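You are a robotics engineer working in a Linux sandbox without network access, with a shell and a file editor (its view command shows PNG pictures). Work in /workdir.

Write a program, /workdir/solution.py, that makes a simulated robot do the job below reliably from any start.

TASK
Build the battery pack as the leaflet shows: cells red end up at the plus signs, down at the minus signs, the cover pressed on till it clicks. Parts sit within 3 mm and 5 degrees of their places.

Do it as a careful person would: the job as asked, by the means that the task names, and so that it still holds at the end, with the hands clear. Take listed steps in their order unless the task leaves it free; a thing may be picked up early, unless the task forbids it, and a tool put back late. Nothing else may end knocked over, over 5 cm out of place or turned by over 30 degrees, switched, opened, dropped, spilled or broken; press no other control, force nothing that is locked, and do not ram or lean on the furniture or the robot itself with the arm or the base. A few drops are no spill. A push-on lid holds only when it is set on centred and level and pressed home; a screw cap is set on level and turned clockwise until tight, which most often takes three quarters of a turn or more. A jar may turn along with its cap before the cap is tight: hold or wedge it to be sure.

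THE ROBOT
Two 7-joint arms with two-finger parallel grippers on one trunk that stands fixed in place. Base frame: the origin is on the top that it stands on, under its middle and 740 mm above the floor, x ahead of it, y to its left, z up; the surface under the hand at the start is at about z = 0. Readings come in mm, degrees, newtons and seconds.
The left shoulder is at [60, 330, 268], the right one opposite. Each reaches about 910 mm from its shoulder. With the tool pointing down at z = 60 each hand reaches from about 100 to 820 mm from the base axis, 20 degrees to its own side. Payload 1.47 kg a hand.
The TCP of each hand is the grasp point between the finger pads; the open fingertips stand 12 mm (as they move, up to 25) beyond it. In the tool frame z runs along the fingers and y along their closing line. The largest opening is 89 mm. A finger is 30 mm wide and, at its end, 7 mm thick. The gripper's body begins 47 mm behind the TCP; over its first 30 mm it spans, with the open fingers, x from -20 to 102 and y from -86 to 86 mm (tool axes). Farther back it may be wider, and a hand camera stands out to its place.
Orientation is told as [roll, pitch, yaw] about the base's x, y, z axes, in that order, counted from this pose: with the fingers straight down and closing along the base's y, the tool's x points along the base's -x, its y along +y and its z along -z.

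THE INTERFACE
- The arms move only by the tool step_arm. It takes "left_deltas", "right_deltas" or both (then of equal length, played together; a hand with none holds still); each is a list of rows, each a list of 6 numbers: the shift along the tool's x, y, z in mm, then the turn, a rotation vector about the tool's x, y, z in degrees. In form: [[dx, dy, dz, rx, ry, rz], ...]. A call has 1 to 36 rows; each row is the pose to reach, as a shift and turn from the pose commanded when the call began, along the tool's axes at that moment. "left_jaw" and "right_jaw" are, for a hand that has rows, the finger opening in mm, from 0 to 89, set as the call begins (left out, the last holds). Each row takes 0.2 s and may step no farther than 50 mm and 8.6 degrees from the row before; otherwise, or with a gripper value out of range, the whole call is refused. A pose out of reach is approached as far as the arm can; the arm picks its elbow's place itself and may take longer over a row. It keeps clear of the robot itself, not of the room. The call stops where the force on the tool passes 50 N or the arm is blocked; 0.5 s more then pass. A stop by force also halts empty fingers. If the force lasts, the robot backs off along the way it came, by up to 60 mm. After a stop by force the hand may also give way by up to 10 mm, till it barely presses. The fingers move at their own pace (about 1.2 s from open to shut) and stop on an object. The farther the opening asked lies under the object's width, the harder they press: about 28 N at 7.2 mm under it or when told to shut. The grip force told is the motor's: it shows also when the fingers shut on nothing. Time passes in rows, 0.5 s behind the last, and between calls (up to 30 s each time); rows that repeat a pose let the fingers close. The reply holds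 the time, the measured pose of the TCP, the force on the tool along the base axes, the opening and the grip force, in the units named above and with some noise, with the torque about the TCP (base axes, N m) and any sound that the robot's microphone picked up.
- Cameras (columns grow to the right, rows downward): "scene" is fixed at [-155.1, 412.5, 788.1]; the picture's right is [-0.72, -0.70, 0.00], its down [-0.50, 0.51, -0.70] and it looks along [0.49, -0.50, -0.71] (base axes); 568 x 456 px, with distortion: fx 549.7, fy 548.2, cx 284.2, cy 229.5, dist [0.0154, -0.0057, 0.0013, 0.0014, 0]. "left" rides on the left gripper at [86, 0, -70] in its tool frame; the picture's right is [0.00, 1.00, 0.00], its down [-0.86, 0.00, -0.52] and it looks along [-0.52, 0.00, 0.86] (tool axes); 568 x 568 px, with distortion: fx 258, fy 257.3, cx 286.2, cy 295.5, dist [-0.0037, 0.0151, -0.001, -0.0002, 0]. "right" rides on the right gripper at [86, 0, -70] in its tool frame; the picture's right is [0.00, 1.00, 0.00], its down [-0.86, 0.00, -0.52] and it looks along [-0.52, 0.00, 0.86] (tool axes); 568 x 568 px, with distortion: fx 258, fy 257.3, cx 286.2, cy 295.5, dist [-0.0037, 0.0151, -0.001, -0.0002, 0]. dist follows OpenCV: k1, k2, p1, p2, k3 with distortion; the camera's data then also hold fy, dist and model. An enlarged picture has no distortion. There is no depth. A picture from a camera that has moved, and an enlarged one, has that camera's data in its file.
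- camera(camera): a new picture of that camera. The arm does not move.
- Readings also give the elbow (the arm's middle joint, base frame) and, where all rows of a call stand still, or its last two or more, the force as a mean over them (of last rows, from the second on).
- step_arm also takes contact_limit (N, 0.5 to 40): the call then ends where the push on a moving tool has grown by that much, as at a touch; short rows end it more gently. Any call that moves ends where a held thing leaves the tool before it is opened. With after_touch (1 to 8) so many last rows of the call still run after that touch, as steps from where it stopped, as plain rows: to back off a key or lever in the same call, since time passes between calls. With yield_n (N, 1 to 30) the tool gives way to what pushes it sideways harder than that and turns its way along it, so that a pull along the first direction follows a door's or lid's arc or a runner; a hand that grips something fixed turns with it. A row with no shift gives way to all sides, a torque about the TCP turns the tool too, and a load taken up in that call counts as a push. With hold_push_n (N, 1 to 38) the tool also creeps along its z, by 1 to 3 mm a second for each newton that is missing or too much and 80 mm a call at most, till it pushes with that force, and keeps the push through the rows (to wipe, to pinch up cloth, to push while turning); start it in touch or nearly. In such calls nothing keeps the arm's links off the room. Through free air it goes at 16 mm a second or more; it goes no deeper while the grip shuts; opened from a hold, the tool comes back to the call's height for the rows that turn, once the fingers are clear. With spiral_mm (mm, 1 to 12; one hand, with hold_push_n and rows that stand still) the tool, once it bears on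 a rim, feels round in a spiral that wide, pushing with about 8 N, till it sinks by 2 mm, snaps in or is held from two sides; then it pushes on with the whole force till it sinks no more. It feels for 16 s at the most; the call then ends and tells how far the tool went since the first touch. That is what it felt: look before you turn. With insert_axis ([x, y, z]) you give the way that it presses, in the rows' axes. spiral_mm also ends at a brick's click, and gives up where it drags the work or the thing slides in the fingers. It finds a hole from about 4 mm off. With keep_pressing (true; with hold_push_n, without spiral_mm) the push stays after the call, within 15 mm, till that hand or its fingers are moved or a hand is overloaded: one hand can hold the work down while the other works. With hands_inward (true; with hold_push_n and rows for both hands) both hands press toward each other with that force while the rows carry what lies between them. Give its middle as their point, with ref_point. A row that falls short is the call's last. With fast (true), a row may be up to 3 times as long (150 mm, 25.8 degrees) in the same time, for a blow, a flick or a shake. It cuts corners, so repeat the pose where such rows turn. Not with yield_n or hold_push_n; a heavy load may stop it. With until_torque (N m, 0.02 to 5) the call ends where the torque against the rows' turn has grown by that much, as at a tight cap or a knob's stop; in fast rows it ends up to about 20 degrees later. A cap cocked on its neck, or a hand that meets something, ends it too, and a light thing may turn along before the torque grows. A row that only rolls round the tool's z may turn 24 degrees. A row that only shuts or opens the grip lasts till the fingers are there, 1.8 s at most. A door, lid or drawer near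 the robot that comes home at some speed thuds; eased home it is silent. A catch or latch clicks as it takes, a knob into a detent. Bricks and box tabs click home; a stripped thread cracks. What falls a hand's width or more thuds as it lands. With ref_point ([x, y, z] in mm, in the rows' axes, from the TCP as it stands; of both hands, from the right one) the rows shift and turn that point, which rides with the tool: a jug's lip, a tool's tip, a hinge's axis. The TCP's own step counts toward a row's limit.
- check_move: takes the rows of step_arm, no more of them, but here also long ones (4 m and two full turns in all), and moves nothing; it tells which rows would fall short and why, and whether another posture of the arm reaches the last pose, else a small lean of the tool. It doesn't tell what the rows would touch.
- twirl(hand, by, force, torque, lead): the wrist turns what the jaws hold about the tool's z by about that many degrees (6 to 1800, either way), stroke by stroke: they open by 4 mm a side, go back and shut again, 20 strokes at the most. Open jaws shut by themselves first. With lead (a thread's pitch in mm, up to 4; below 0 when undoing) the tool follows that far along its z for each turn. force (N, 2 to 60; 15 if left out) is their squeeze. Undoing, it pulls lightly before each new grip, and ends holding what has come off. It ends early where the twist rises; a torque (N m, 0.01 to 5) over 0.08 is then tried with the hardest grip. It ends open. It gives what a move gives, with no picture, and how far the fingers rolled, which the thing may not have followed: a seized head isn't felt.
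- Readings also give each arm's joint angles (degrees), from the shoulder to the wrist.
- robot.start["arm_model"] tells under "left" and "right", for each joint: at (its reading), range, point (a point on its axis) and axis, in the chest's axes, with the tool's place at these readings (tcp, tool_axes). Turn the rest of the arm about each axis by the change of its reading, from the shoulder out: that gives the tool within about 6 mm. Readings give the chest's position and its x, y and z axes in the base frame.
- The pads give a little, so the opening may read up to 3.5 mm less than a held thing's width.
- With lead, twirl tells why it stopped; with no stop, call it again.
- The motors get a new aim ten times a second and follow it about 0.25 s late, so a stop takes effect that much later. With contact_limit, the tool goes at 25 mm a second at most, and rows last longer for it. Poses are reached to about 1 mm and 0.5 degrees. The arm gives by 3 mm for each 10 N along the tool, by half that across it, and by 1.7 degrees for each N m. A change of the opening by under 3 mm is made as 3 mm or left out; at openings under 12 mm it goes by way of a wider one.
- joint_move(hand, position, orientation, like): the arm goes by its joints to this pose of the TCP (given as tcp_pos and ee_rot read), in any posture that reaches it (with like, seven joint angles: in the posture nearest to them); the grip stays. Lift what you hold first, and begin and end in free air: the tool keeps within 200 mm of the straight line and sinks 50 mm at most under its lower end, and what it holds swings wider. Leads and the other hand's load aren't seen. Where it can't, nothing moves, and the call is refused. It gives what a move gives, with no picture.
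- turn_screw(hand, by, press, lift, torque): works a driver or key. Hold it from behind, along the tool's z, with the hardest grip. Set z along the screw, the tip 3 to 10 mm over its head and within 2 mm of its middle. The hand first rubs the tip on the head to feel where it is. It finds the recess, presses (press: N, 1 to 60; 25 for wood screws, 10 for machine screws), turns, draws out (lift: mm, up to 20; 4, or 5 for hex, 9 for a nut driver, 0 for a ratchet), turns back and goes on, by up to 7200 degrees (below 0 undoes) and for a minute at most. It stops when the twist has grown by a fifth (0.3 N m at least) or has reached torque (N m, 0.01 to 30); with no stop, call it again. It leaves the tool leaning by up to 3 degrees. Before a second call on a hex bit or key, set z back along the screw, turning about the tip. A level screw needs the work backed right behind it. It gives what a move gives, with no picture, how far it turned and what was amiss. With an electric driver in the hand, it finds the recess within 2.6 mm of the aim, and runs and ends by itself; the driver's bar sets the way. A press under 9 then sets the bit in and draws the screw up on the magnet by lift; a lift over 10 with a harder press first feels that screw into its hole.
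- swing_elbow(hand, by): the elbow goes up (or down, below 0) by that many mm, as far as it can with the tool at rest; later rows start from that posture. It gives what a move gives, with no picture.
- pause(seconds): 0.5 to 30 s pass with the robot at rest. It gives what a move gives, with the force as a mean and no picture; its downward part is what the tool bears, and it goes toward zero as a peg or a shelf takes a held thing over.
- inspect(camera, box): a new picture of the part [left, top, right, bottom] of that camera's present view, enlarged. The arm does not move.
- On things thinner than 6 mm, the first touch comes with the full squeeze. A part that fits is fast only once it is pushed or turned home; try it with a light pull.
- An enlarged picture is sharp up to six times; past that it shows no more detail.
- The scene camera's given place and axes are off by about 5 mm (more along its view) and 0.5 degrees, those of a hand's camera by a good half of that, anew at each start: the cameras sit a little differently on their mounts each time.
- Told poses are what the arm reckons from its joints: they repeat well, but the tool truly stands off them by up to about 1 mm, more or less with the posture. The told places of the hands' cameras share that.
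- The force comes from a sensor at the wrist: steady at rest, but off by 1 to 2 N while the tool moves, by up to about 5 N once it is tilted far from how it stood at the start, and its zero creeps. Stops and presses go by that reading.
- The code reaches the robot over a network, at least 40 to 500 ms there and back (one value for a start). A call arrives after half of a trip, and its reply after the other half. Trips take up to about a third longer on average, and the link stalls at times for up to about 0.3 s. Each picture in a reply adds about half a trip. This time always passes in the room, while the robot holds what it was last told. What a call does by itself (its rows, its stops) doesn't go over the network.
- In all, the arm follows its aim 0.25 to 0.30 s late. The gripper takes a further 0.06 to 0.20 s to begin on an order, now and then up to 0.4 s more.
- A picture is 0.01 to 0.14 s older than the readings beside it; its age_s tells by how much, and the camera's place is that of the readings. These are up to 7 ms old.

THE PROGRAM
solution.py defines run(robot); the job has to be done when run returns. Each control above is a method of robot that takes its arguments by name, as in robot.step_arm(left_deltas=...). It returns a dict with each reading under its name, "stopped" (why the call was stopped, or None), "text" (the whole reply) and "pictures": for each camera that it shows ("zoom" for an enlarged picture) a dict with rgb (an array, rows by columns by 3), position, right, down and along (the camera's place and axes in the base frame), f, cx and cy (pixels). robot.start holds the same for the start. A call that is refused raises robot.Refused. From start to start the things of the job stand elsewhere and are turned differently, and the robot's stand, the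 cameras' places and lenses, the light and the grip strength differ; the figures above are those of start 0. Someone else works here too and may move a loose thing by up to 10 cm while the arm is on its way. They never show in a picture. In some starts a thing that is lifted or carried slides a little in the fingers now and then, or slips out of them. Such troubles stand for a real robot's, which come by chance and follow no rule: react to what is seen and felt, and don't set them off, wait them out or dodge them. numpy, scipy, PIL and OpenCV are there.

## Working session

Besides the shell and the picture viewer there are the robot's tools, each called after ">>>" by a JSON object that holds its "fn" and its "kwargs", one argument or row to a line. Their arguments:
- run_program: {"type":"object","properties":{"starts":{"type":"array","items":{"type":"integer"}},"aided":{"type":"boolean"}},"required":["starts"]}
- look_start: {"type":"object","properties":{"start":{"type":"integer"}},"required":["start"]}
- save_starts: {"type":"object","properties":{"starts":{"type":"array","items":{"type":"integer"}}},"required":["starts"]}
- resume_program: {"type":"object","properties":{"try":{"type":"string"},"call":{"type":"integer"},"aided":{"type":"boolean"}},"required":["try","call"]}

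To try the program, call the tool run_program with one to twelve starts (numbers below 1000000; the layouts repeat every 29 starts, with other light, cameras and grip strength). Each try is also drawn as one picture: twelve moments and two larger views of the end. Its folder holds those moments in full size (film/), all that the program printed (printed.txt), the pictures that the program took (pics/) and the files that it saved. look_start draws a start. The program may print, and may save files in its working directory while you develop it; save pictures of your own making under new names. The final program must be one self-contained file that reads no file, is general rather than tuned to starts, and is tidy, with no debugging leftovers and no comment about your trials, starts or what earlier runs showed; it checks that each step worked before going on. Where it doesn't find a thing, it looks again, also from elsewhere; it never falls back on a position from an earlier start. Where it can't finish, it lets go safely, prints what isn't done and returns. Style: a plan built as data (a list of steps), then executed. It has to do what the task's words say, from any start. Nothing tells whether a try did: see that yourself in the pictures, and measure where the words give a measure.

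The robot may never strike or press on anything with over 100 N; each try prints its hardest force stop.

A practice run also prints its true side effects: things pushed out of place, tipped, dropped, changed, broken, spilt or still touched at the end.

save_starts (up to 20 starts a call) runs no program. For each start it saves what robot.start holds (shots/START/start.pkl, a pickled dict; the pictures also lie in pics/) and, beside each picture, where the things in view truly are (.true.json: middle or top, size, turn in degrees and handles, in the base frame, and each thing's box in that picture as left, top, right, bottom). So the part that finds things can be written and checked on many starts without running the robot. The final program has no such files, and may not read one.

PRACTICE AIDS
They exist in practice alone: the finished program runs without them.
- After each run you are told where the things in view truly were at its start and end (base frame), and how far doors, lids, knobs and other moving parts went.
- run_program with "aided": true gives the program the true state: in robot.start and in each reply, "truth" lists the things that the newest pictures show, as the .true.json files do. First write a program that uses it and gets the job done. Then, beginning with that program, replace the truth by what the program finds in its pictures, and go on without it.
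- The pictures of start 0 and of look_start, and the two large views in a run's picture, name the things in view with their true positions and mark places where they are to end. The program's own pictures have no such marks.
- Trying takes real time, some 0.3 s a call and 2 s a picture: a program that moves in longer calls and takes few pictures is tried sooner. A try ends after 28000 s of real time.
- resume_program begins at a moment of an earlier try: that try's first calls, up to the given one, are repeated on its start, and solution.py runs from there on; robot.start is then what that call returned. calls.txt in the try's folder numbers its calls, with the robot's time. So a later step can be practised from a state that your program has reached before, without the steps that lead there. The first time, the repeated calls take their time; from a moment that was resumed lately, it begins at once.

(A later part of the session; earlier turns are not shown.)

```bash
cd /workdir && ls && wc -l src/*.py && cat src/a_core.py src/b_view.py
```

```text
dev
pics
runs
shots
solution.py
src
start0
view
  130 src/a_core.py
  256 src/b_view.py
   55 src/c_housing.py
  303 src/d_parts.py
  124 src/f_room.py
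  332 src/g_arm.py
  169 src/h_grips.py
  454 src/i_job.py
 1823 total
"""Builds the 18 V battery pack as its leaflet shows.

Lengths are in mm, angles in degrees, forces in newtons; a pose is a 4 x 4 matrix.
"""
import functools
import itertools
from collections import namedtuple

import cv2
import numpy as np
from scipy import ndimage
from scipy.optimize import least_squares
from scipy.spatial import cKDTree
from scipy.spatial.transform import Rotation


class Trouble(Exception):
    """A step did not work out; it may be tried again."""


# ---------------------------------------------------------------- poses

EX, EY, EZ = np.eye(3)
POINT_DOWN = np.diag([-1.0, 1.0, -1.0])


def unit(v):
    v = np.asarray(v, float)
    return v / np.maximum(np.linalg.norm(v, axis=-1, keepdims=True), 1e-9)


def wrap(angle, period=360.0):
    return (angle + period / 2) % period - period / 2


def heading(v):
    return float(np.degrees(np.arctan2(v[1], v[0])))


def angle_between(a, b):
    return float(np.degrees(np.arccos(np.clip(unit(a) @ unit(b), -1, 1))))


def turn(rotvec):
    return cv2.Rodrigues(np.radians(np.asarray(rotvec, float)))[0]


def rotvec_of(matrix):
    return Rotation.from_matrix(matrix[:3, :3]).as_rotvec(degrees=True)


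def pose(position=(0, 0, 0), rotation=np.eye(3)):
    out = np.eye(4)
    out[:3, :3], out[:3, 3] = rotation, position
    return out


def inverse(p):
    return pose(-p[:3, :3].T @ p[:3, 3], p[:3, :3].T)


def carry(p, points):
    return np.asarray(points, float) @ p[:3, :3].T + p[:3, 3]


def from_row(row):
    return pose(row[:3], turn(row[3:]))


def to_row(p):
    return np.r_[p[:3, 3], rotvec_of(p)]


def shifted(p, by):
    return pose(p[:3, 3] + by, p[:3, :3])


def at_height(p, z):
    return shifted(p, (z - p[2, 3]) * EZ)


def frame(z, x_hint):
    """The rotation with this z axis whose x axis is nearest to the hint."""
    z = unit(z)
    x = unit(x_hint - (x_hint @ z) * z)
    return np.stack([x, np.cross(z, x), z], axis=1)


def tool_pose(position, yaw, lean=(0, 0, 0)):
    return pose(position, turn(yaw * EZ) @ turn(lean) @ POINT_DOWN)


def yaw_and_lean(p):
    rotation = p[:3, :3] @ POINT_DOWN
    quat = Rotation.from_matrix(rotation).as_quat()
    yaw = 2 * np.degrees(np.arctan2(quat[2], quat[3]))
    return yaw, rotvec_of(turn(-yaw * EZ) @ rotation)


def mean_pose(poses):
    rows = [to_row(inverse(poses[0]) @ p) for p in poses]
    return poses[0] @ from_row(np.mean(rows, axis=0))


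def ring(count):
    angles = np.linspace(0, 2 * np.pi, count, endpoint=False)
    return np.stack([np.cos(angles), np.sin(angles), np.zeros(count)], axis=1)


def lattice(xs, ys, zs):
    return np.stack(np.meshgrid(xs, ys, zs, indexing="ij"), axis=-1).reshape(-1, 3).astype(float)


def backed(tool, distance):
    return shifted(tool, -distance * tool[:3, 2])


def apart(a, b):
    """The distance and the angle between two poses."""
    row = to_row(inverse(a) @ b)
    return np.linalg.norm([row[:3], row[3:]], axis=1)


def levelled(p, within=4.0):
    """The pose with its steepest axis made exactly vertical, if it nearly is."""
    axis = max((sign * p[:3, k] for k in range(3) for sign in (1, -1)), key=lambda a: a[2])
    tilt = angle_between(axis, EZ)
    return p if tilt > within else pose(p[:3, 3], turn(tilt * unit(np.cross(axis, EZ))) @ p[:3, :3])


# ---------------------------------------------------------------- pictures

# How strongly a pixel shows a tone; an outline is where its tone falls off.
TONES = {
    "light": lambda r, g, b: (r + g + b) / 3,
    "dark": lambda r, g, b: -(r + g + b) / 3,
    "green": lambda r, g, b: np.maximum(g - 0.65 * r - 0.35 * b, -15),
    "red": lambda r, g, b: np.maximum(r - 1.4 * g, 0),
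    "blue": lambda r, g, b: b - r,
    "yellow": lambda r, g, b: np.maximum(np.minimum(r, 1.5 * g) - 1.8 * b, 0),
    "white": lambda r, g, b: np.minimum(b, r),
}

# Whether a pixel has a colour.
COLOURS = {
    "green": lambda r, g, b: (0.88 * g > 0.65 * r + 0.35 * b + 3) & (g > b),
    "red": lambda r, g, b: (r > 1.3 * g + 10) & (r - g > 4 * (g - b)),
    "blue": lambda r, g, b: (b > 1.15 * r + 6) & (b > 1.1 * g + 4),
}

# Points of an outline, the ways along and out of it, and the tone on its inner side.
Edge = namedtuple("Edge", "points along out tone")


class View:
    """One picture, with the corrected pose of its camera."""

    def __init__(self, picture, correction=np.eye(4)):
        self.rgb = np.asarray(picture["rgb"], np.float32)
        self.focal = np.array([picture["f"], picture.get("fy", picture["f"])])
        self.centre = np.array([picture["cx"], picture["cy"]])
        self.dist = np.asarray(picture.get("dist", np.zeros(5)), float)
        axes = np.stack([picture["right"], picture["down"], picture["along"]], axis=1)
        self.told = pose(picture["position"], Rotation.from_matrix(axes).as_matrix())
        self.camera = self.told @ correction
        self.free = np.pad(np.ones(np.array(self.rgb.shape[:2]) - 4, np.float32), 2)
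        self._layers = {}

    @property
    def eye(self):
        return self.camera[:3, 3]

    def project(self, points, camera=None):
        local = carry(inverse(self.camera if camera is None else camera), points)
        depth = np.maximum(local[..., 2], 1.0)
        x, y = np.clip(local[..., 0] / depth, -3, 3), np.clip(local[..., 1] / depth, -3, 3)
        if self.dist.any():
            k1, k2, p1, p2, k3 = self.dist
            r = np.minimum(x * x + y * y, 3)
            gain = 1 + r * (k1 + r * (k2 + r * k3))
            x, y = (x * gain + 2 * p1 * x * y + p2 * (r + 2 * x * x),
                    y * gain + 2 * p2 * x * y + p1 * (r + 2 * y * y))
        return np.stack([x, y], axis=-1) * self.focal + self.centre

    def on_level(self, pixels, z):
        """Where the rays through these pixels meet the height z."""
        matrix = np.array([[self.focal[0], 0, self.centre[0]], [0, self.focal[1], self.centre[1]], [0, 0, 1]])
        flat = cv2.undistortPoints(np.asarray(pixels, float).reshape(-1, 1, 2), matrix, self.dist)[:, 0]
        rays = np.c_[flat, np.ones(len(flat))] @ self.camera[:3, :3].T
        return self.eye + rays * ((z - self.eye[2]) / np.minimum(rays[:, 2:], -0.05))

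    def shows(self, points):
        return self.read(self.free, points) > 0.5

    def fill(self, layer, corners, value):
        """Paints the shape of a convex body into a layer."""
        cv2.fillConvexPoly(layer, cv2.convexHull(self.project(corners).astype(np.int32)), value)

    def tone(self, name):
        if ("tone", name) not in self._layers:
            self._layers["tone", name] = TONES[name](*cv2.split(self.rgb))
        return self._layers["tone", name]

    def mask(self, name):
        if ("mask", name) not in self._layers:
            smooth = cv2.GaussianBlur(self.rgb, (0, 0), 0.7)
            self._layers["mask", name] = COLOURS[name](*cv2.split(smooth)).astype(np.float32)
        return self._layers["mask", name]

    def read(self, layer, points, outside=0.0):
        """The layer's values where these points appear."""
        return sample(layer, self.project(points), outside)

    def from_above(self, layer, z, low, high, step):
        """The layer redrawn on the level z; rows run along x and columns along y."""
        xs, ys = np.arange(low[0], high[0], step), np.arange(low[1], high[1], step)
        points = lattice(xs, ys, [z]).reshape(len(xs), len(ys), 3)
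        blur = 0.4 * step * self.focal[0] / max(self.eye[2] - z, 50)
        return self.read(cv2.GaussianBlur(layer, (0, 0), blur), points)


def sample(layer, pixels, outside=0.0):
    return ndimage.map_coordinates(layer, [pixels[..., 1], pixels[..., 0]], order=1, cval=outside)


def line_edge(start, end, out, tone, least=10):
    start, end = np.asarray(start, float), np.asarray(end, float)
    count = int(np.clip(np.linalg.norm(end - start) / 2, least, 12))
    points = start + np.outer((np.arange(count) + 2) / (count + 3), end - start)
    return Edge(points, np.tile(unit(end - start), (count, 1)), np.tile(unit(out), (count, 1)), tone)


def circle_edge(centre, radius, tone, count=28):
    out = ring(count)
    return Edge(np.asarray(centre) + radius * out, np.cross(EZ, out), out, tone)


def rectangle_edges(centre, length, width, tone, least=10):
    centre, x, y = np.asarray(centre, float), length / 2 * EX, width / 2 * EY
    return [line_edge(centre + out - side, centre + out + side, out, tone, least)
            for out, side in ((x, y), (-x, y), (y, x), (-y, x))]


def some_of(edge, keep):
    return Edge(edge.points[keep], edge.along[keep], edge.out[keep], edge.tone)


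def carry_edge(p, edge):
    return Edge(carry(p, edge.points), edge.along @ p[:3, :3].T, edge.out @ p[:3, :3].T, edge.tone)


def inside_out(edge):
    return edge._replace(out=-edge.out)


# Outline points of a model, the pixels where they were found, the normals there and mm per pixel.
Matches = namedtuple("Matches", "points pixels normals scale tried")


def match_edges(view, outline, where, reach):
    """Seeks each outline point across the outline, up to `reach` mm either way."""
    edges = outline(carry(inverse(where), view.eye), where[2, :3])
    parts, tried = [], 0
    for tone in sorted({edge.tone for edge in edges}):
        points, along, out = (np.concatenate([edge[k] for edge in edges if edge.tone == tone]) for k in range(3))
        seen = view.shows(carry(where, points))
        if not seen.any():
            continue
        points, along, out = points[seen], along[seen], out[seen]
        tried += len(points)
        pixels = view.project(carry(where, points))
        tangents = unit(view.project(carry(where, points + 0.1 * along)) - pixels)
        normals = tangents[:, ::-1] * [1, -1]
        outward = view.project(carry(where, points + 0.1 * out)) - pixels
        normals *= np.where((normals * outward).sum(axis=1) < 0, -1, 1)[:, None]
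        scale = carry(inverse(view.camera) @ where, points)[:, 2] / view.focal[0]
        span = int(np.clip(reach / np.median(scale), 2, 90))
        steps = np.arange(-span - 3, span + 4)
        grid = (pixels[:, None, None] + steps[None, :, None, None] * normals[:, None, None]
                + np.array([-1.5, 0, 1.5])[None, None, :, None] * tangents[:, None, None])
        profile = sample(view.tone(tone), grid, np.nan).mean(axis=2)
        fall = np.nan_to_num(-ndimage.gaussian_filter1d(profile, 1.0, axis=1, order=1, mode="nearest"))
        before, here, after = fall[:, 2:-4], fall[:, 3:-3], fall[:, 4:-2]
        merit = np.where((here >= before) & (here > after) & (here > 1.0), np.sqrt(np.abs(here)), 0)
        best = np.argmax(merit * np.exp(-0.7 * (steps[3:-3] / span) ** 2), axis=1)
        pick = np.arange(len(points)), best
        bend = np.minimum(before[pick] - 2 * here[pick] + after[pick], -1e-6)
        offset = best - span + (before[pick] - after[pick]) / (2 * bend)
        found = merit[pick] > 0
        parts.append([a[found] for a in (points, pixels + offset[:, None] * normals, normals, scale)])
    if not parts:
        return Matches(np.zeros((0, 3)), np.zeros((0, 2)), np.zeros((0, 2)), np.zeros(0), 0)
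    return Matches(*(np.concatenate(column) for column in zip(*parts)), tried)


def misses(view, matches, where, camera=None):
    """By how many mm the model's outline points miss the pixels found for them."""
    pixels = view.project(carry(where, matches.points), camera)
    return ((pixels - matches.pixels) * matches.normals).sum(axis=1) * matches.scale


def fit(views, outline, guess, doubt, reaches=(5, 2.5, 1.2, 0.8), axes=None):
    """Fits a model to the views; gives its pose and the share of its outline that was found.

    `outline` maps an eye and the way up, in the model's frame, to the edges seen from there;
    `doubt` is how far off the guess may be along and about `axes`, by default its own.
    """
    def moved(r):
        return axes @ from_row(r) @ inverse(axes) @ guess

    axes = guess if axes is None else axes
    doubt = np.asarray(doubt, float)
    row, share = np.zeros(6), 0.0
    for reach in reaches:
        where = moved(row)
        matched = [match_edges(v, outline, where, reach) for v in views]
        scale = np.concatenate([m.scale for m in matched])
        if len(scale) < 8:
            return guess, 0.0

        def errors(r):
            return np.concatenate([misses(v, m, moved(r)) for v, m in zip(views, matched)])

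        for spread in (reach / 2, reach / 4, reach / 6, reach / 6):
            spread = np.maximum(spread, 0.5 * scale)
            error = errors(row)
            slope = np.stack([(errors(row + 0.01 * step) - error) / 0.01 for step in np.eye(6)], axis=1)
            weight = 1 / (1 + (error / spread) ** 2) ** 2 / (2 * spread) ** 2
            row = row - np.linalg.solve(slope.T @ (slope * weight[:, None]) + np.diag(doubt ** -2.0),
                                        slope.T @ (weight * error) + row / doubt ** 2)
        share = (np.abs(errors(row)) < np.maximum(0.4, scale)).sum() / sum(m.tried for m in matched)
    return moved(row), float(share)


def sweep(view, outline, near):
    """Slides and turns a model over the bench round a pose; gives the pose where its edges show best."""
    edges = outline(carry(inverse(near), view.eye), near[2, :3])
    shifts = lattice(np.arange(-114, 115, 3), np.arange(-114, 115, 3), [0])
    best = -np.inf, near
    for yaw in range(-30, 31, 3):
        where, contrast = near @ pose(rotation=turn(yaw * EZ)), 0
        for points, _, out, tone in edges:
            inner, outer = (view.read(view.tone(tone), shifts[:, None] + carry(where, (points + side * out)[::3]))
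                            for side in (-1.5, 1.5))
            contrast = contrast + np.tanh((inner - outer) / 10).sum(axis=1)
        if contrast.max() > best[0]:
            best = contrast.max(), shifted(where, shifts[np.argmax(contrast)])
    return best[1]


def match_pattern(view, layer, pattern, z, low, high, yaws, step):
    """The pose on the level z where a flat pattern looks most like the layer, and the likeness.

    `pattern` is a picture of one pixel a mm whose rows run along the thing's x.
    """
    top = view.from_above(layer, z, low, high, step).astype(np.float32)
    small = cv2.resize(pattern, None, fx=1 / step, fy=1 / step, interpolation=cv2.INTER_AREA)
    size = int(np.hypot(*top.shape))
    middle = (np.array(top.shape) - 1) / 2
    best = -1.0, np.eye(4)
    for yaw in yaws:
        rotation = turn(yaw * EZ)[:2, :2]
        origin = middle - rotation @ np.full(2, size / 2)
        warp = np.c_[rotation[::-1, ::-1], origin[::-1]]
        turned = cv2.warpAffine(top, warp, (size, size), flags=cv2.INTER_LINEAR | cv2.WARP_INVERSE_MAP)
        product = cv2.matchTemplate(turned, small - small.mean(), cv2.TM_CCORR) / (small.size * small.std())
        means = [cv2.boxFilter(a, -1, small.shape[::-1], anchor=(0, 0))[:product.shape[0], :product.shape[1]]
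                 for a in (turned, turned * turned)]
        likeness = product / np.sqrt(np.abs(means[1] - means[0] ** 2) + (0.02 * np.ptp(layer)) ** 2 + 1e-6)
        peak = np.unravel_index(np.argmax(likeness), likeness.shape)
        if likeness[peak] > best[0]:
            place = low[:2] + step * (origin + rotation @ (peak + (np.array(small.shape) - 1) / 2))
            best = float(likeness[peak]), pose([*place, z], turn(yaw * EZ))
    return best[1], best[0]


def paint(length, width, ground, patches):
    """A pattern of patches (x, y, length, width, value); a patch without a width is a disc."""
    x, y = np.meshgrid(np.arange(length) - (length - 1) / 2, np.arange(width) - (width - 1) / 2, indexing="ij")
    pattern = np.full((length, width), ground, np.float32)
    for px, py, a, b, value in patches:
        inside = np.hypot(x - px, y - py) < a / 2 if b is None else (abs(x - px) < a / 2) & (abs(y - py) < b / 2)
        pattern[inside] = value
    return pattern
```

```bash
cd /workdir && cat src/c_housing.py src/d_parts.py
```

```text
# ---------------------------------------------------------------- the housing

# The housing's frame: the middle of its top face, x along it away from the red mark, y toward the slot.
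DECK_HEIGHT = 62.0
DECK = 134.0, 58.0
GRID_Y = -4.0
COLUMNS = (-42.0, -21.0, 0.0, 21.0, 42.0)
BORES = [(x, GRID_Y + y) for x in COLUMNS for y in (10.5, -10.5)]
BORE_RADIUS = 9.7
SLOT = 0.0, 21.0, 81.3, 5.2
RED_MARK = -59.5, -18.0, 8.0, 14.0
BENCH = np.array([20.0, -700.0]), np.array([620.0, 700.0])


def housing_outline(eye, up):
    edges = [circle_edge([x, y, 0], BORE_RADIUS, "dark") for x, y in BORES]
    edges += rectangle_edges([*SLOT[:2], 0], *SLOT[2:], "dark")
    edges += rectangle_edges([*RED_MARK[:2], 0.35], *RED_MARK[2:], "red")
    return edges + [e for e in rectangle_edges([0, 0, 0], *DECK, "dark") if (eye - e.points[0]) @ e.out[0] < 0]


def spot_housing(view, near=None):
    """The housing's rough pose in a view, sought everywhere or near a pose, and how sure that is."""
    pattern = paint(132, 57, 1, [(x, y, 2 * BORE_RADIUS, None, 0) for x, y in BORES] + [(*SLOT, 0), (*RED_MARK, 2)])
    layer = np.log(view.rgb[..., 0] + 15)
    if near is None:
        near, _ = match_pattern(view, layer, pattern, DECK_HEIGHT, *BENCH, range(0, 360, 6), 3)
    yaws = heading(near[:, 0]) + np.arange(-4, 5, 2)
    return match_pattern(view, layer, pattern, DECK_HEIGHT, near[:2, 3] - 100, near[:2, 3] + 100, yaws, 1.5)


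def calibrate(views, guesses):
    """The camera's true pose on its mount and the housing's pose, from views round the housing."""
    poses = [fit([v], housing_outline, g, (5, 5, 5, 1, 1, 3), (3, 2, 1, 0.7))[0] for v, g in zip(views, guesses)]
    matched = [match_edges(v, housing_outline, p, 0.7) for v, p in zip(views, poses)]
    start = mean_pose(guesses)

    def errors(x):
        where, correction = start @ from_row(x[:6]), from_row(x[6:12])
        parts = [misses(v, m, where, v.told @ correction @ from_row(play)) / 0.15
                 for v, m, play in zip(views, matched, x[12:].reshape(-1, 6))]
        return np.concatenate([np.arctan(np.concatenate(parts)), x / doubt])

    doubt = np.r_[50, 50, 0.2, 0.1, 0.1, 10, 4, 4, 4, 0.6, 0.6, 0.6, np.tile([0.2, 0.2, 0.2, 0.03, 0.03, 0.03], len(views))]
    x = least_squares(errors, first_calibration(views, poses, start), x_scale=np.minimum(doubt, 1)).x
    DBG('calib', x[6:12], (start @ from_row(x[:6]))[:3, 3], rotvec_of(start @ from_row(x[:6])), 'play', x[12:].reshape(-1, 6).std(axis=0), 'med', np.median(np.abs(errors(x))).round(2) * 0.15)
    return from_row(x[6:12]), start @ from_row(x[:6]), float(np.mean(np.abs(errors(x)) < 1))


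def first_calibration(views, poses, start):
    """Unknowns for `calibrate` that already explain each view by itself."""
    plays = [to_row(inverse(v.told) @ start @ inverse(p) @ v.camera) for v, p in zip(views, poses)]
    return np.concatenate([np.zeros(12), *plays])


# ---------------------------------------------------------------- the parts

# Each part's frame lies in its middle; once built in, its axes are the housing's.
# A cell's z points to its red end.
CELL_RADIUS, CELL_HALF, RED_BAND = 9.0, 32.5, 8.0


def cell_outline(eye, up):
    toward = unit(eye * [1, 1, 0])
    cosine = min(CELL_RADIUS / max(np.hypot(*eye[:2]), 1e-3), 1.0)
    shoulder = CELL_HALF - 0.5
    band = CELL_HALF - RED_BAND
    edges = []
    for z, tone, disc in ((shoulder, "red", 4.75), (-CELL_HALF, "green", 7.3)):
        rim = circle_edge([0, 0, z], CELL_RADIUS, tone, 40)
        near = rim.out @ toward > cosine
        if eye[2] / z > 1:
            edges.append(some_of(rim, ~near))
            if abs(unit(eye - z * EZ)[2]) > 0.4:
                edges.append(inside_out(circle_edge([0, 0, z], disc, tone, 12)))
        else:
            edges.append(some_of(rim._replace(out=np.tile(np.sign(z) * EZ, (40, 1))), near))
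    if cosine < 0.5:
        seam = circle_edge([0, 0, band], CELL_RADIUS, "red", 24)
        edges.append(some_of(seam._replace(out=np.tile(-EZ, (24, 1))), seam.out @ toward > cosine + 0.2))
        for side in (1, -1):
            out = cosine * toward + side * np.sqrt(1 - cosine ** 2) * np.cross(EZ, toward)
            edges += [line_edge(CELL_RADIUS * out + low * EZ, CELL_RADIUS * out + high * EZ, out, tone, 3)
                      for low, high, tone in ((-CELL_HALF, band, "green"), (band, shoulder, "red"))]
    return edges


def box_outline(size, tone, eye, up):
    """The edges round a box's shape, and those round its upper face, which is the best lit."""
    half, edges = np.array(size) / 2, []
    faces = sorted((sign * axis for axis in np.eye(3) for sign in (1, -1)), key=lambda face: -face @ up)
    for face, other in itertools.permutations(faces, 2):
        if face @ other == 0 and (eye - half * face) @ face > 0:
            hidden = (eye - half * other) @ other <= 0
            if hidden or face is faces[0] and face @ up > 0.85:
                middle, along = half * (face + other), half * np.cross(face, other)
                edges.append(line_edge(middle - along, middle + along, other + hidden * face, tone))
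    return edges


def board_outline(eye, up):
    edges = box_outline(BOARD.size, "blue", eye, up)
    if unit(eye)[1] < -0.25:
        pads = [edge for k in range(-2, 3) for edge in rectangle_edges([12.15 * k, 20, 2], 8.3, 13.2, "blue", 4)]
        edges += [carry_edge(pose(rotation=turn(90 * EX)), inside_out(some_of(edge, slice(1, None, 2)))) for edge in pads]
    return edges


def cover_outline(eye, up):
    return box_outline(COVER.size, "red", eye, up)


def spacer_outline(eye, up):
    holes = [inside_out(circle_edge([x, y - GRID_Y, 4.5], 9.7, "white")) for x, y in BORES]
    return holes + rectangle_edges([0, 0, 4.5], *SPACER.size[:2], "white")


PLATE_PADS = (-10.5, 0, 39.6, 33.4), (32.2, 0, 39.6, 33.4)
PLATE_PLUS = -44.4, 0, 16.7, 32.8


def plate_outline(eye, up):
    edges = box_outline(PLATE.size, "yellow", eye, up)
    for (x, y, length, width), tone in zip((*PLATE_PADS, PLATE_PLUS), ("white", "white", "red")):
        edges += rectangle_edges([x, y, 2], length, width, tone)
    return edges


def cell_likeness(view, centres, axes):
    """How well the colours fit cells at these places, 0 to 1; an upright cell's foot may be hidden."""
    red, green = view.mask("red"), view.mask("green")
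    plain = 1 - np.maximum(red, green)
    sight = view.eye - centres
    toward = unit(sight - (sight * axes).sum(axis=1, keepdims=True) * axes)
    basis = np.stack([toward, np.cross(axes, toward), axes], axis=1)

    def share(layer, points):
        return view.read(layer, centres[:, None] + np.asarray(points, float) @ basis).mean(axis=1)

    def flank(zs):
        return [[CELL_RADIUS * np.cos(a), CELL_RADIUS * np.sin(a), z] for a in (-0.9, 0, 0.9) for z in zs]

    up = axes[0, 2]
    if abs(up) < 1:
        halo = np.r_[lattice([0], [-11.5, 11.5], range(-27, 28, 18)), lattice([0], [-4, 4], [-40, 40])]
        return share(green, flank(range(-29, 21, 8))) ** 2 * share(red, flank([27.5])) * share(plain, halo)
    top = up * CELL_HALF * EZ
    halo = np.r_[lattice([0], [-11.5, 11.5], [0, 15 * up]), 11.5 * ring(12)[3:10] + top]
    if up > 0:
        cap = share(red, np.r_[7.3 * ring(10) + top, flank([28])]) * share(plain, 2 * ring(6) + top)
    else:
        cap = share(green, np.r_[8.3 * ring(6) + top, flank([-30, -27, -24])]) * share(plain, 4.5 * ring(6) + top)
    return (0.4 + 0.6 * share(green, flank(up * np.array([-10, 0, 9, 18])))) * cap * share(plain, halo)


def guess_cells(view):
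    """Rough middles and axes of cells, from one view."""
    def seeds(mask, z):
        if not len(rows):
            return np.zeros((0, 3))
        points = np.unique(np.round(view.on_level(np.c_[columns, rows], z) / 2), axis=0) * 2
        return points[on_bench(points)]

    red, green = view.mask("red"), view.mask("green")
    per_mm = view.focal[0] / max(view.eye[2] - 40, 50)
    near_green = ndimage.distance_transform_edt(green == 0) < 14 * per_mm
    near_red = ndimage.distance_transform_edt(red == 0) < 7 * per_mm
    trials = [(seeds(near_red & near_green, 74) - CELL_HALF * EZ, EZ),
              (seeds(near_green & (green == 0), 74) - CELL_HALF * EZ, -EZ)]
    for height, slope in ((14, 0), (60, 0), (44, 0.7), (14, -0.7)):
        bands = seeds(near_green & (red > 0), height)
        for axis in unit(ring(48) + slope * EZ):
            likely = view.read(green, bands - 28 * axis) * view.read(green, bands - 50 * axis) > 0.5
            trials.append((bands[likely] - 28 * axis, axis))
    rated = []
    for centres, axis in trials:
        if len(centres):
            likeness = cell_likeness(view, centres, np.tile(axis, (len(centres), 1)))
            rated += [(likeness[k], centres[k], axis) for k in np.nonzero(likeness > 0.25)[0]]
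    guesses = []
    for _, centre, axis in sorted(rated, key=lambda entry: -entry[0]):
        if all(np.linalg.norm(centre - c) > 14 or axis @ a < 0.8 for c, a in guesses):
            guesses.append((centre, axis))
    return guesses


def settle_cell(views, eye, centre, axis):
    """Moves a guess made from one eye to where all the views agree best; gives its rating too."""
    def best_of(centres, axes):
        seen = [np.where(v.shows(centres), cell_likeness(v, centres, axes), 0.2) for v in views]
        rating = np.mean(np.sqrt(seen), axis=0) ** 2 * (centres[:, 2] - 30 * np.abs(axes[:, 2]) > -1)
        best = np.argmax(rating)
        return rating[best], centres[best], axes[best]

    scatter = np.random.default_rng(0).normal(size=(2, 150, 3)) * np.linspace(0, 1, 150)[:, None]
    sight = unit(eye - centre)
    rating, centre, axis = best_of(centre + np.outer(np.arange(-36, 37, 2), sight), np.tile(axis, (37, 1)))
    for spread in (4, 3, 2, 1.5):
        if rating > 0.12:
            axes = unit(axis + scatter[1] * spread / 20 * (abs(axis[2]) < 1))
            rating, centre, axis = best_of(centre + scatter[0] * spread, axes)
    return rating, pose(centre, frame(axis, EZ + 0.001 * EX))


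def spot_cells(views):
    """Rough poses of the cells in these views, standing, leaning or lying."""
    settled = [settle_cell(views, view.eye, *guess) for view in views for guess in guess_cells(view)]
    claimed = [np.zeros_like(view.free) for view in views]
    cells = []
    for rating, where in sorted(settled, key=lambda entry: -entry[0]):
        core = carry(where, np.outer([-28, -14, 0, 14, 28], EZ))
        if rating > 0.25 and np.mean([v.read(layer, core) for v, layer in zip(views, claimed)]) < 0.5:
            DBG('   cell', round(rating, 2), where[:3, 3], where[:3, 2])
            cells.append(where)
            for view, layer in zip(views, claimed):
                view.fill(layer, carry(where, CELL.points), 1)
    return cells


WAYS = ring(24)[:, :2]
FLIPS = [pose(rotation=turn(180 * axis)) for axis in (np.zeros(3), EX, EY, EZ)]


def blobs(view, colour, least):
    """How far each blob of a colour that spans `least` mm or more reaches along the WAYS, in pixels."""
    mask = cv2.morphologyEx(view.mask(colour).astype(np.uint8), cv2.MORPH_OPEN, np.ones((2, 2), np.uint8))
    mask = cv2.morphologyEx(mask, cv2.MORPH_CLOSE, np.ones((9, 9), np.uint8))
    extents = []
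    for contour in cv2.findContours(mask, cv2.RETR_EXTERNAL, cv2.CHAIN_APPROX_SIMPLE)[0]:
        spread = view.on_level(contour[:, 0], 30)
        if least < np.linalg.norm(np.ptp(spread, axis=0)) < 5 * least and on_bench(spread.mean(axis=0)):
            extents.append(((contour[:, 0] - 1) @ WAYS.T).max(axis=0) + 0.5)
    return extents


def spot_shape(views, corners, colour, rests, sway=8.0):
    """Rough poses of a convex shape of one colour, from the outlines of its blobs in two views."""
    rotations = np.array([turn(yaw * EZ) @ rest for rest in rests for yaw in range(-180, 0, 10)])
    seen = [(view, extent) for view in views for extent in blobs(view, colour, 0.6 * np.ptp(corners[:, 0]))]
    found = []
    for pair in itertools.combinations(seen, 2):
        heights = np.arange(0, 120, 4)
        tracks = [np.concatenate([v.on_level(2 * extent @ WAYS / len(WAYS), z) for z in heights]) for v, extent in pair]
        misfit = np.linalg.norm(tracks[0] - tracks[1], axis=1)
        if pair[0][0] is pair[1][0] or misfit.min() > 20:
            continue

        def gaps(where):
            return np.concatenate([(extent - (v.project(carry(where, corners)) @ WAYS.T).max(axis=0))
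                                   * np.linalg.norm(v.eye - where[:3, 3]) / v.focal[0] for v, extent in pair])

        start = min((pose(tracks[0][np.argmin(misfit)], r) for r in rotations), key=lambda p: np.abs(gaps(p)).sum())
        row = least_squares(lambda r: np.r_[gaps(start @ from_row(r)), r[3:] / (sway, sway, 8)], np.zeros(6),
                            loss="soft_l1", max_nfev=20).x
        found.append((np.abs(gaps(start @ from_row(row))).mean(), start @ from_row(row)))
    return [where for error, where in sorted(found, key=lambda entry: entry[0])[:3] if error < 5]


def spot_flat(views, pattern, thickness, yaws):
    """Rough poses of a flat part, from the pattern on its top."""
    found = []
    for view, foot in itertools.product(views, (17.0, 3.0)):
        area = view.on_level(lattice([0, view.rgb.shape[1]], [0, view.rgb.shape[0]], [0])[:, :2], foot)[:, :2]
        low, high = np.maximum(area.min(axis=0), BENCH[0]), np.minimum(area.max(axis=0), BENCH[1])
        rough, _ = match_pattern(view, view.tone("white"), pattern, foot + thickness, low, high, yaws, 3)
        where, likeness = match_pattern(view, view.tone("white"), pattern, foot + thickness, rough[:2, 3] - 90,
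                                        rough[:2, 3] + 90, heading(rough[:, 0]) + np.arange(-4, 5, 2), 1.5)
        if likeness > 0.45:
            found.append(shifted(where, -thickness / 2 * EZ))
    return found


def spot_board(views):
    """Of a standing board, often only the top edge looks blue; only its pads tell which way round it is."""
    corners = box_corners(BOARD.size)
    standing = [where for depth in (0, 0.4, 0.75) for where in spot_shape(
        views, corners * [1, 1, depth] + (1 - depth) * corners[-1] * EZ, "blue", [np.eye(3)], 0.2)]
    fallen = spot_shape(views, corners, "blue", [turn(tilt * EX) for tilt in (0, 45, 90, 135)] + [turn(90 * EY)])
    return standing + [where @ flip for where in fallen for flip in FLIPS]


def spot_spacer(views):
    pattern = paint(118, 52, 0, [(0, 0, *SPACER.size[:2], 1)] + [(x, y - GRID_Y, 18.6, None, 0) for x, y in BORES])
    return spot_flat(views, pattern, SPACER.size[2], range(-180, 0, 6))


def spot_plate(views):
    cross = [(PLATE_PLUS[0], 0, 9, 3, 1), (PLATE_PLUS[0], 0, 3, 9, 1)]
    pattern = paint(134, 42, 0.3, [(0, 0, *PLATE.size[:2], 0)] + [(*pad, 1) for pad in PLATE_PADS] + cross)
    return spot_flat(views, pattern, PLATE.size[2], range(0, 360, 6))


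def spot_cover(views):
    return [where for tilt in (0, 90) for where in spot_shape(views, box_corners(COVER.size), "red", [turn(tilt * EX)])]


def on_bench(points):
    return ((points[..., :2] > BENCH[0]) & (points[..., :2] < BENCH[1])).all(axis=-1)


def box_corners(size):
    return lattice(*[(-s / 2, s / 2) for s in size])


def box_points(size, centre=(0, 0, 0), spacing=6.0):
    """Points all over a box's faces."""
    points = lattice(*[np.linspace(-s / 2, s / 2, int(s / spacing) + 2) for s in size])
    return points[(np.abs(points) >= np.array(size) / 2).any(axis=1)] + centre


class Part:
    """A kind of part.

    `bite` is how deep the fingers take it, `entry` how far above its seat it first meets its guides,
    `fall` how far it may slide home by itself, and `spins` the turns about z that leave it the same.
    """

    def __init__(self, name, size, outline, spot, bite, entry, fall, spins, points=None):
        self.name, self.size, self.outline, self.spot = name, np.array(size, float), outline, spot
        self.bite, self.entry, self.fall, self.spins = bite, entry, fall, spins
        self.points = box_points(size) if points is None else points


CELL = Part("cell", (18, 18, 65), cell_outline, spot_cells, 12, 44, 30, range(0, 360, 15),
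            np.concatenate([CELL_RADIUS * ring(12) + z * EZ for z in np.linspace(-CELL_HALF, CELL_HALF, 11)]))
BOARD = Part("circuit board", (80, 4, 55), board_outline, spot_board, 14, 35, 26, [0])
SPACER = Part("spacer", (110, 44, 9), spacer_outline, spot_spacer, 6, 21, 19, [0, 180])
PLATE = Part("contact plate", (128, 36, 4), plate_outline, spot_plate, 5.5, 8, 5, [0])
COVER = Part("cover", (134, 58, 33), cover_outline, spot_cover, 22, 25, 0, [0, 180])


def refine(part, views, guess):
    """Fits a part lying level, as guessed, and sloping either way; gives the best rating and pose."""
    across = unit(np.cross(EZ, guess[:3, np.argmax(part.size)]))
    starts = [(levelled(guess, 20), 0.2)]
    if across.any():
        starts += [(pose(guess[:3, 3], turn(slope * across) @ guess[:3, :3]), 4) for slope in (0, 9, -9)]
    best = 0.0, guess
    for start, tilt in starts:
        where, share = fit(views, part.outline, start, (4, 4, 4, tilt, tilt, 3), (4, 2.5, 1.5), pose(start[:3, 3]))
        shares = [fit([view], part.outline, where, (1.2, 1.2, 1.2, 0.2, 0.2, 0.2), (3, 1.5, 0.8))[1]
                  for view in views if share > 0.15 and view.shows(where[None, :3, 3])[0]]
        rating = np.mean(shares + sorted(shares)[-2:]) - 0.015 * tilt if len(shares) > 1 else 0
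        if rating > best[0]:
            best = rating, where
        if rating > 0.8:
            break
    DBG('   fit', part.name, round(best[0], 2), best[1][:3, 3], rotvec_of(best[1]))
    return best


def find(part, views):
    """The poses of the parts of one kind that at least two of these views show."""
    fitted = sorted((refine(part, views, guess) for guess in part.spot(views)), key=lambda entry: -entry[0])
    found = [where for rating, where in fitted if rating > (0.35 if part is CELL else 0.45)]
    return found if part is CELL else found[:1]
```

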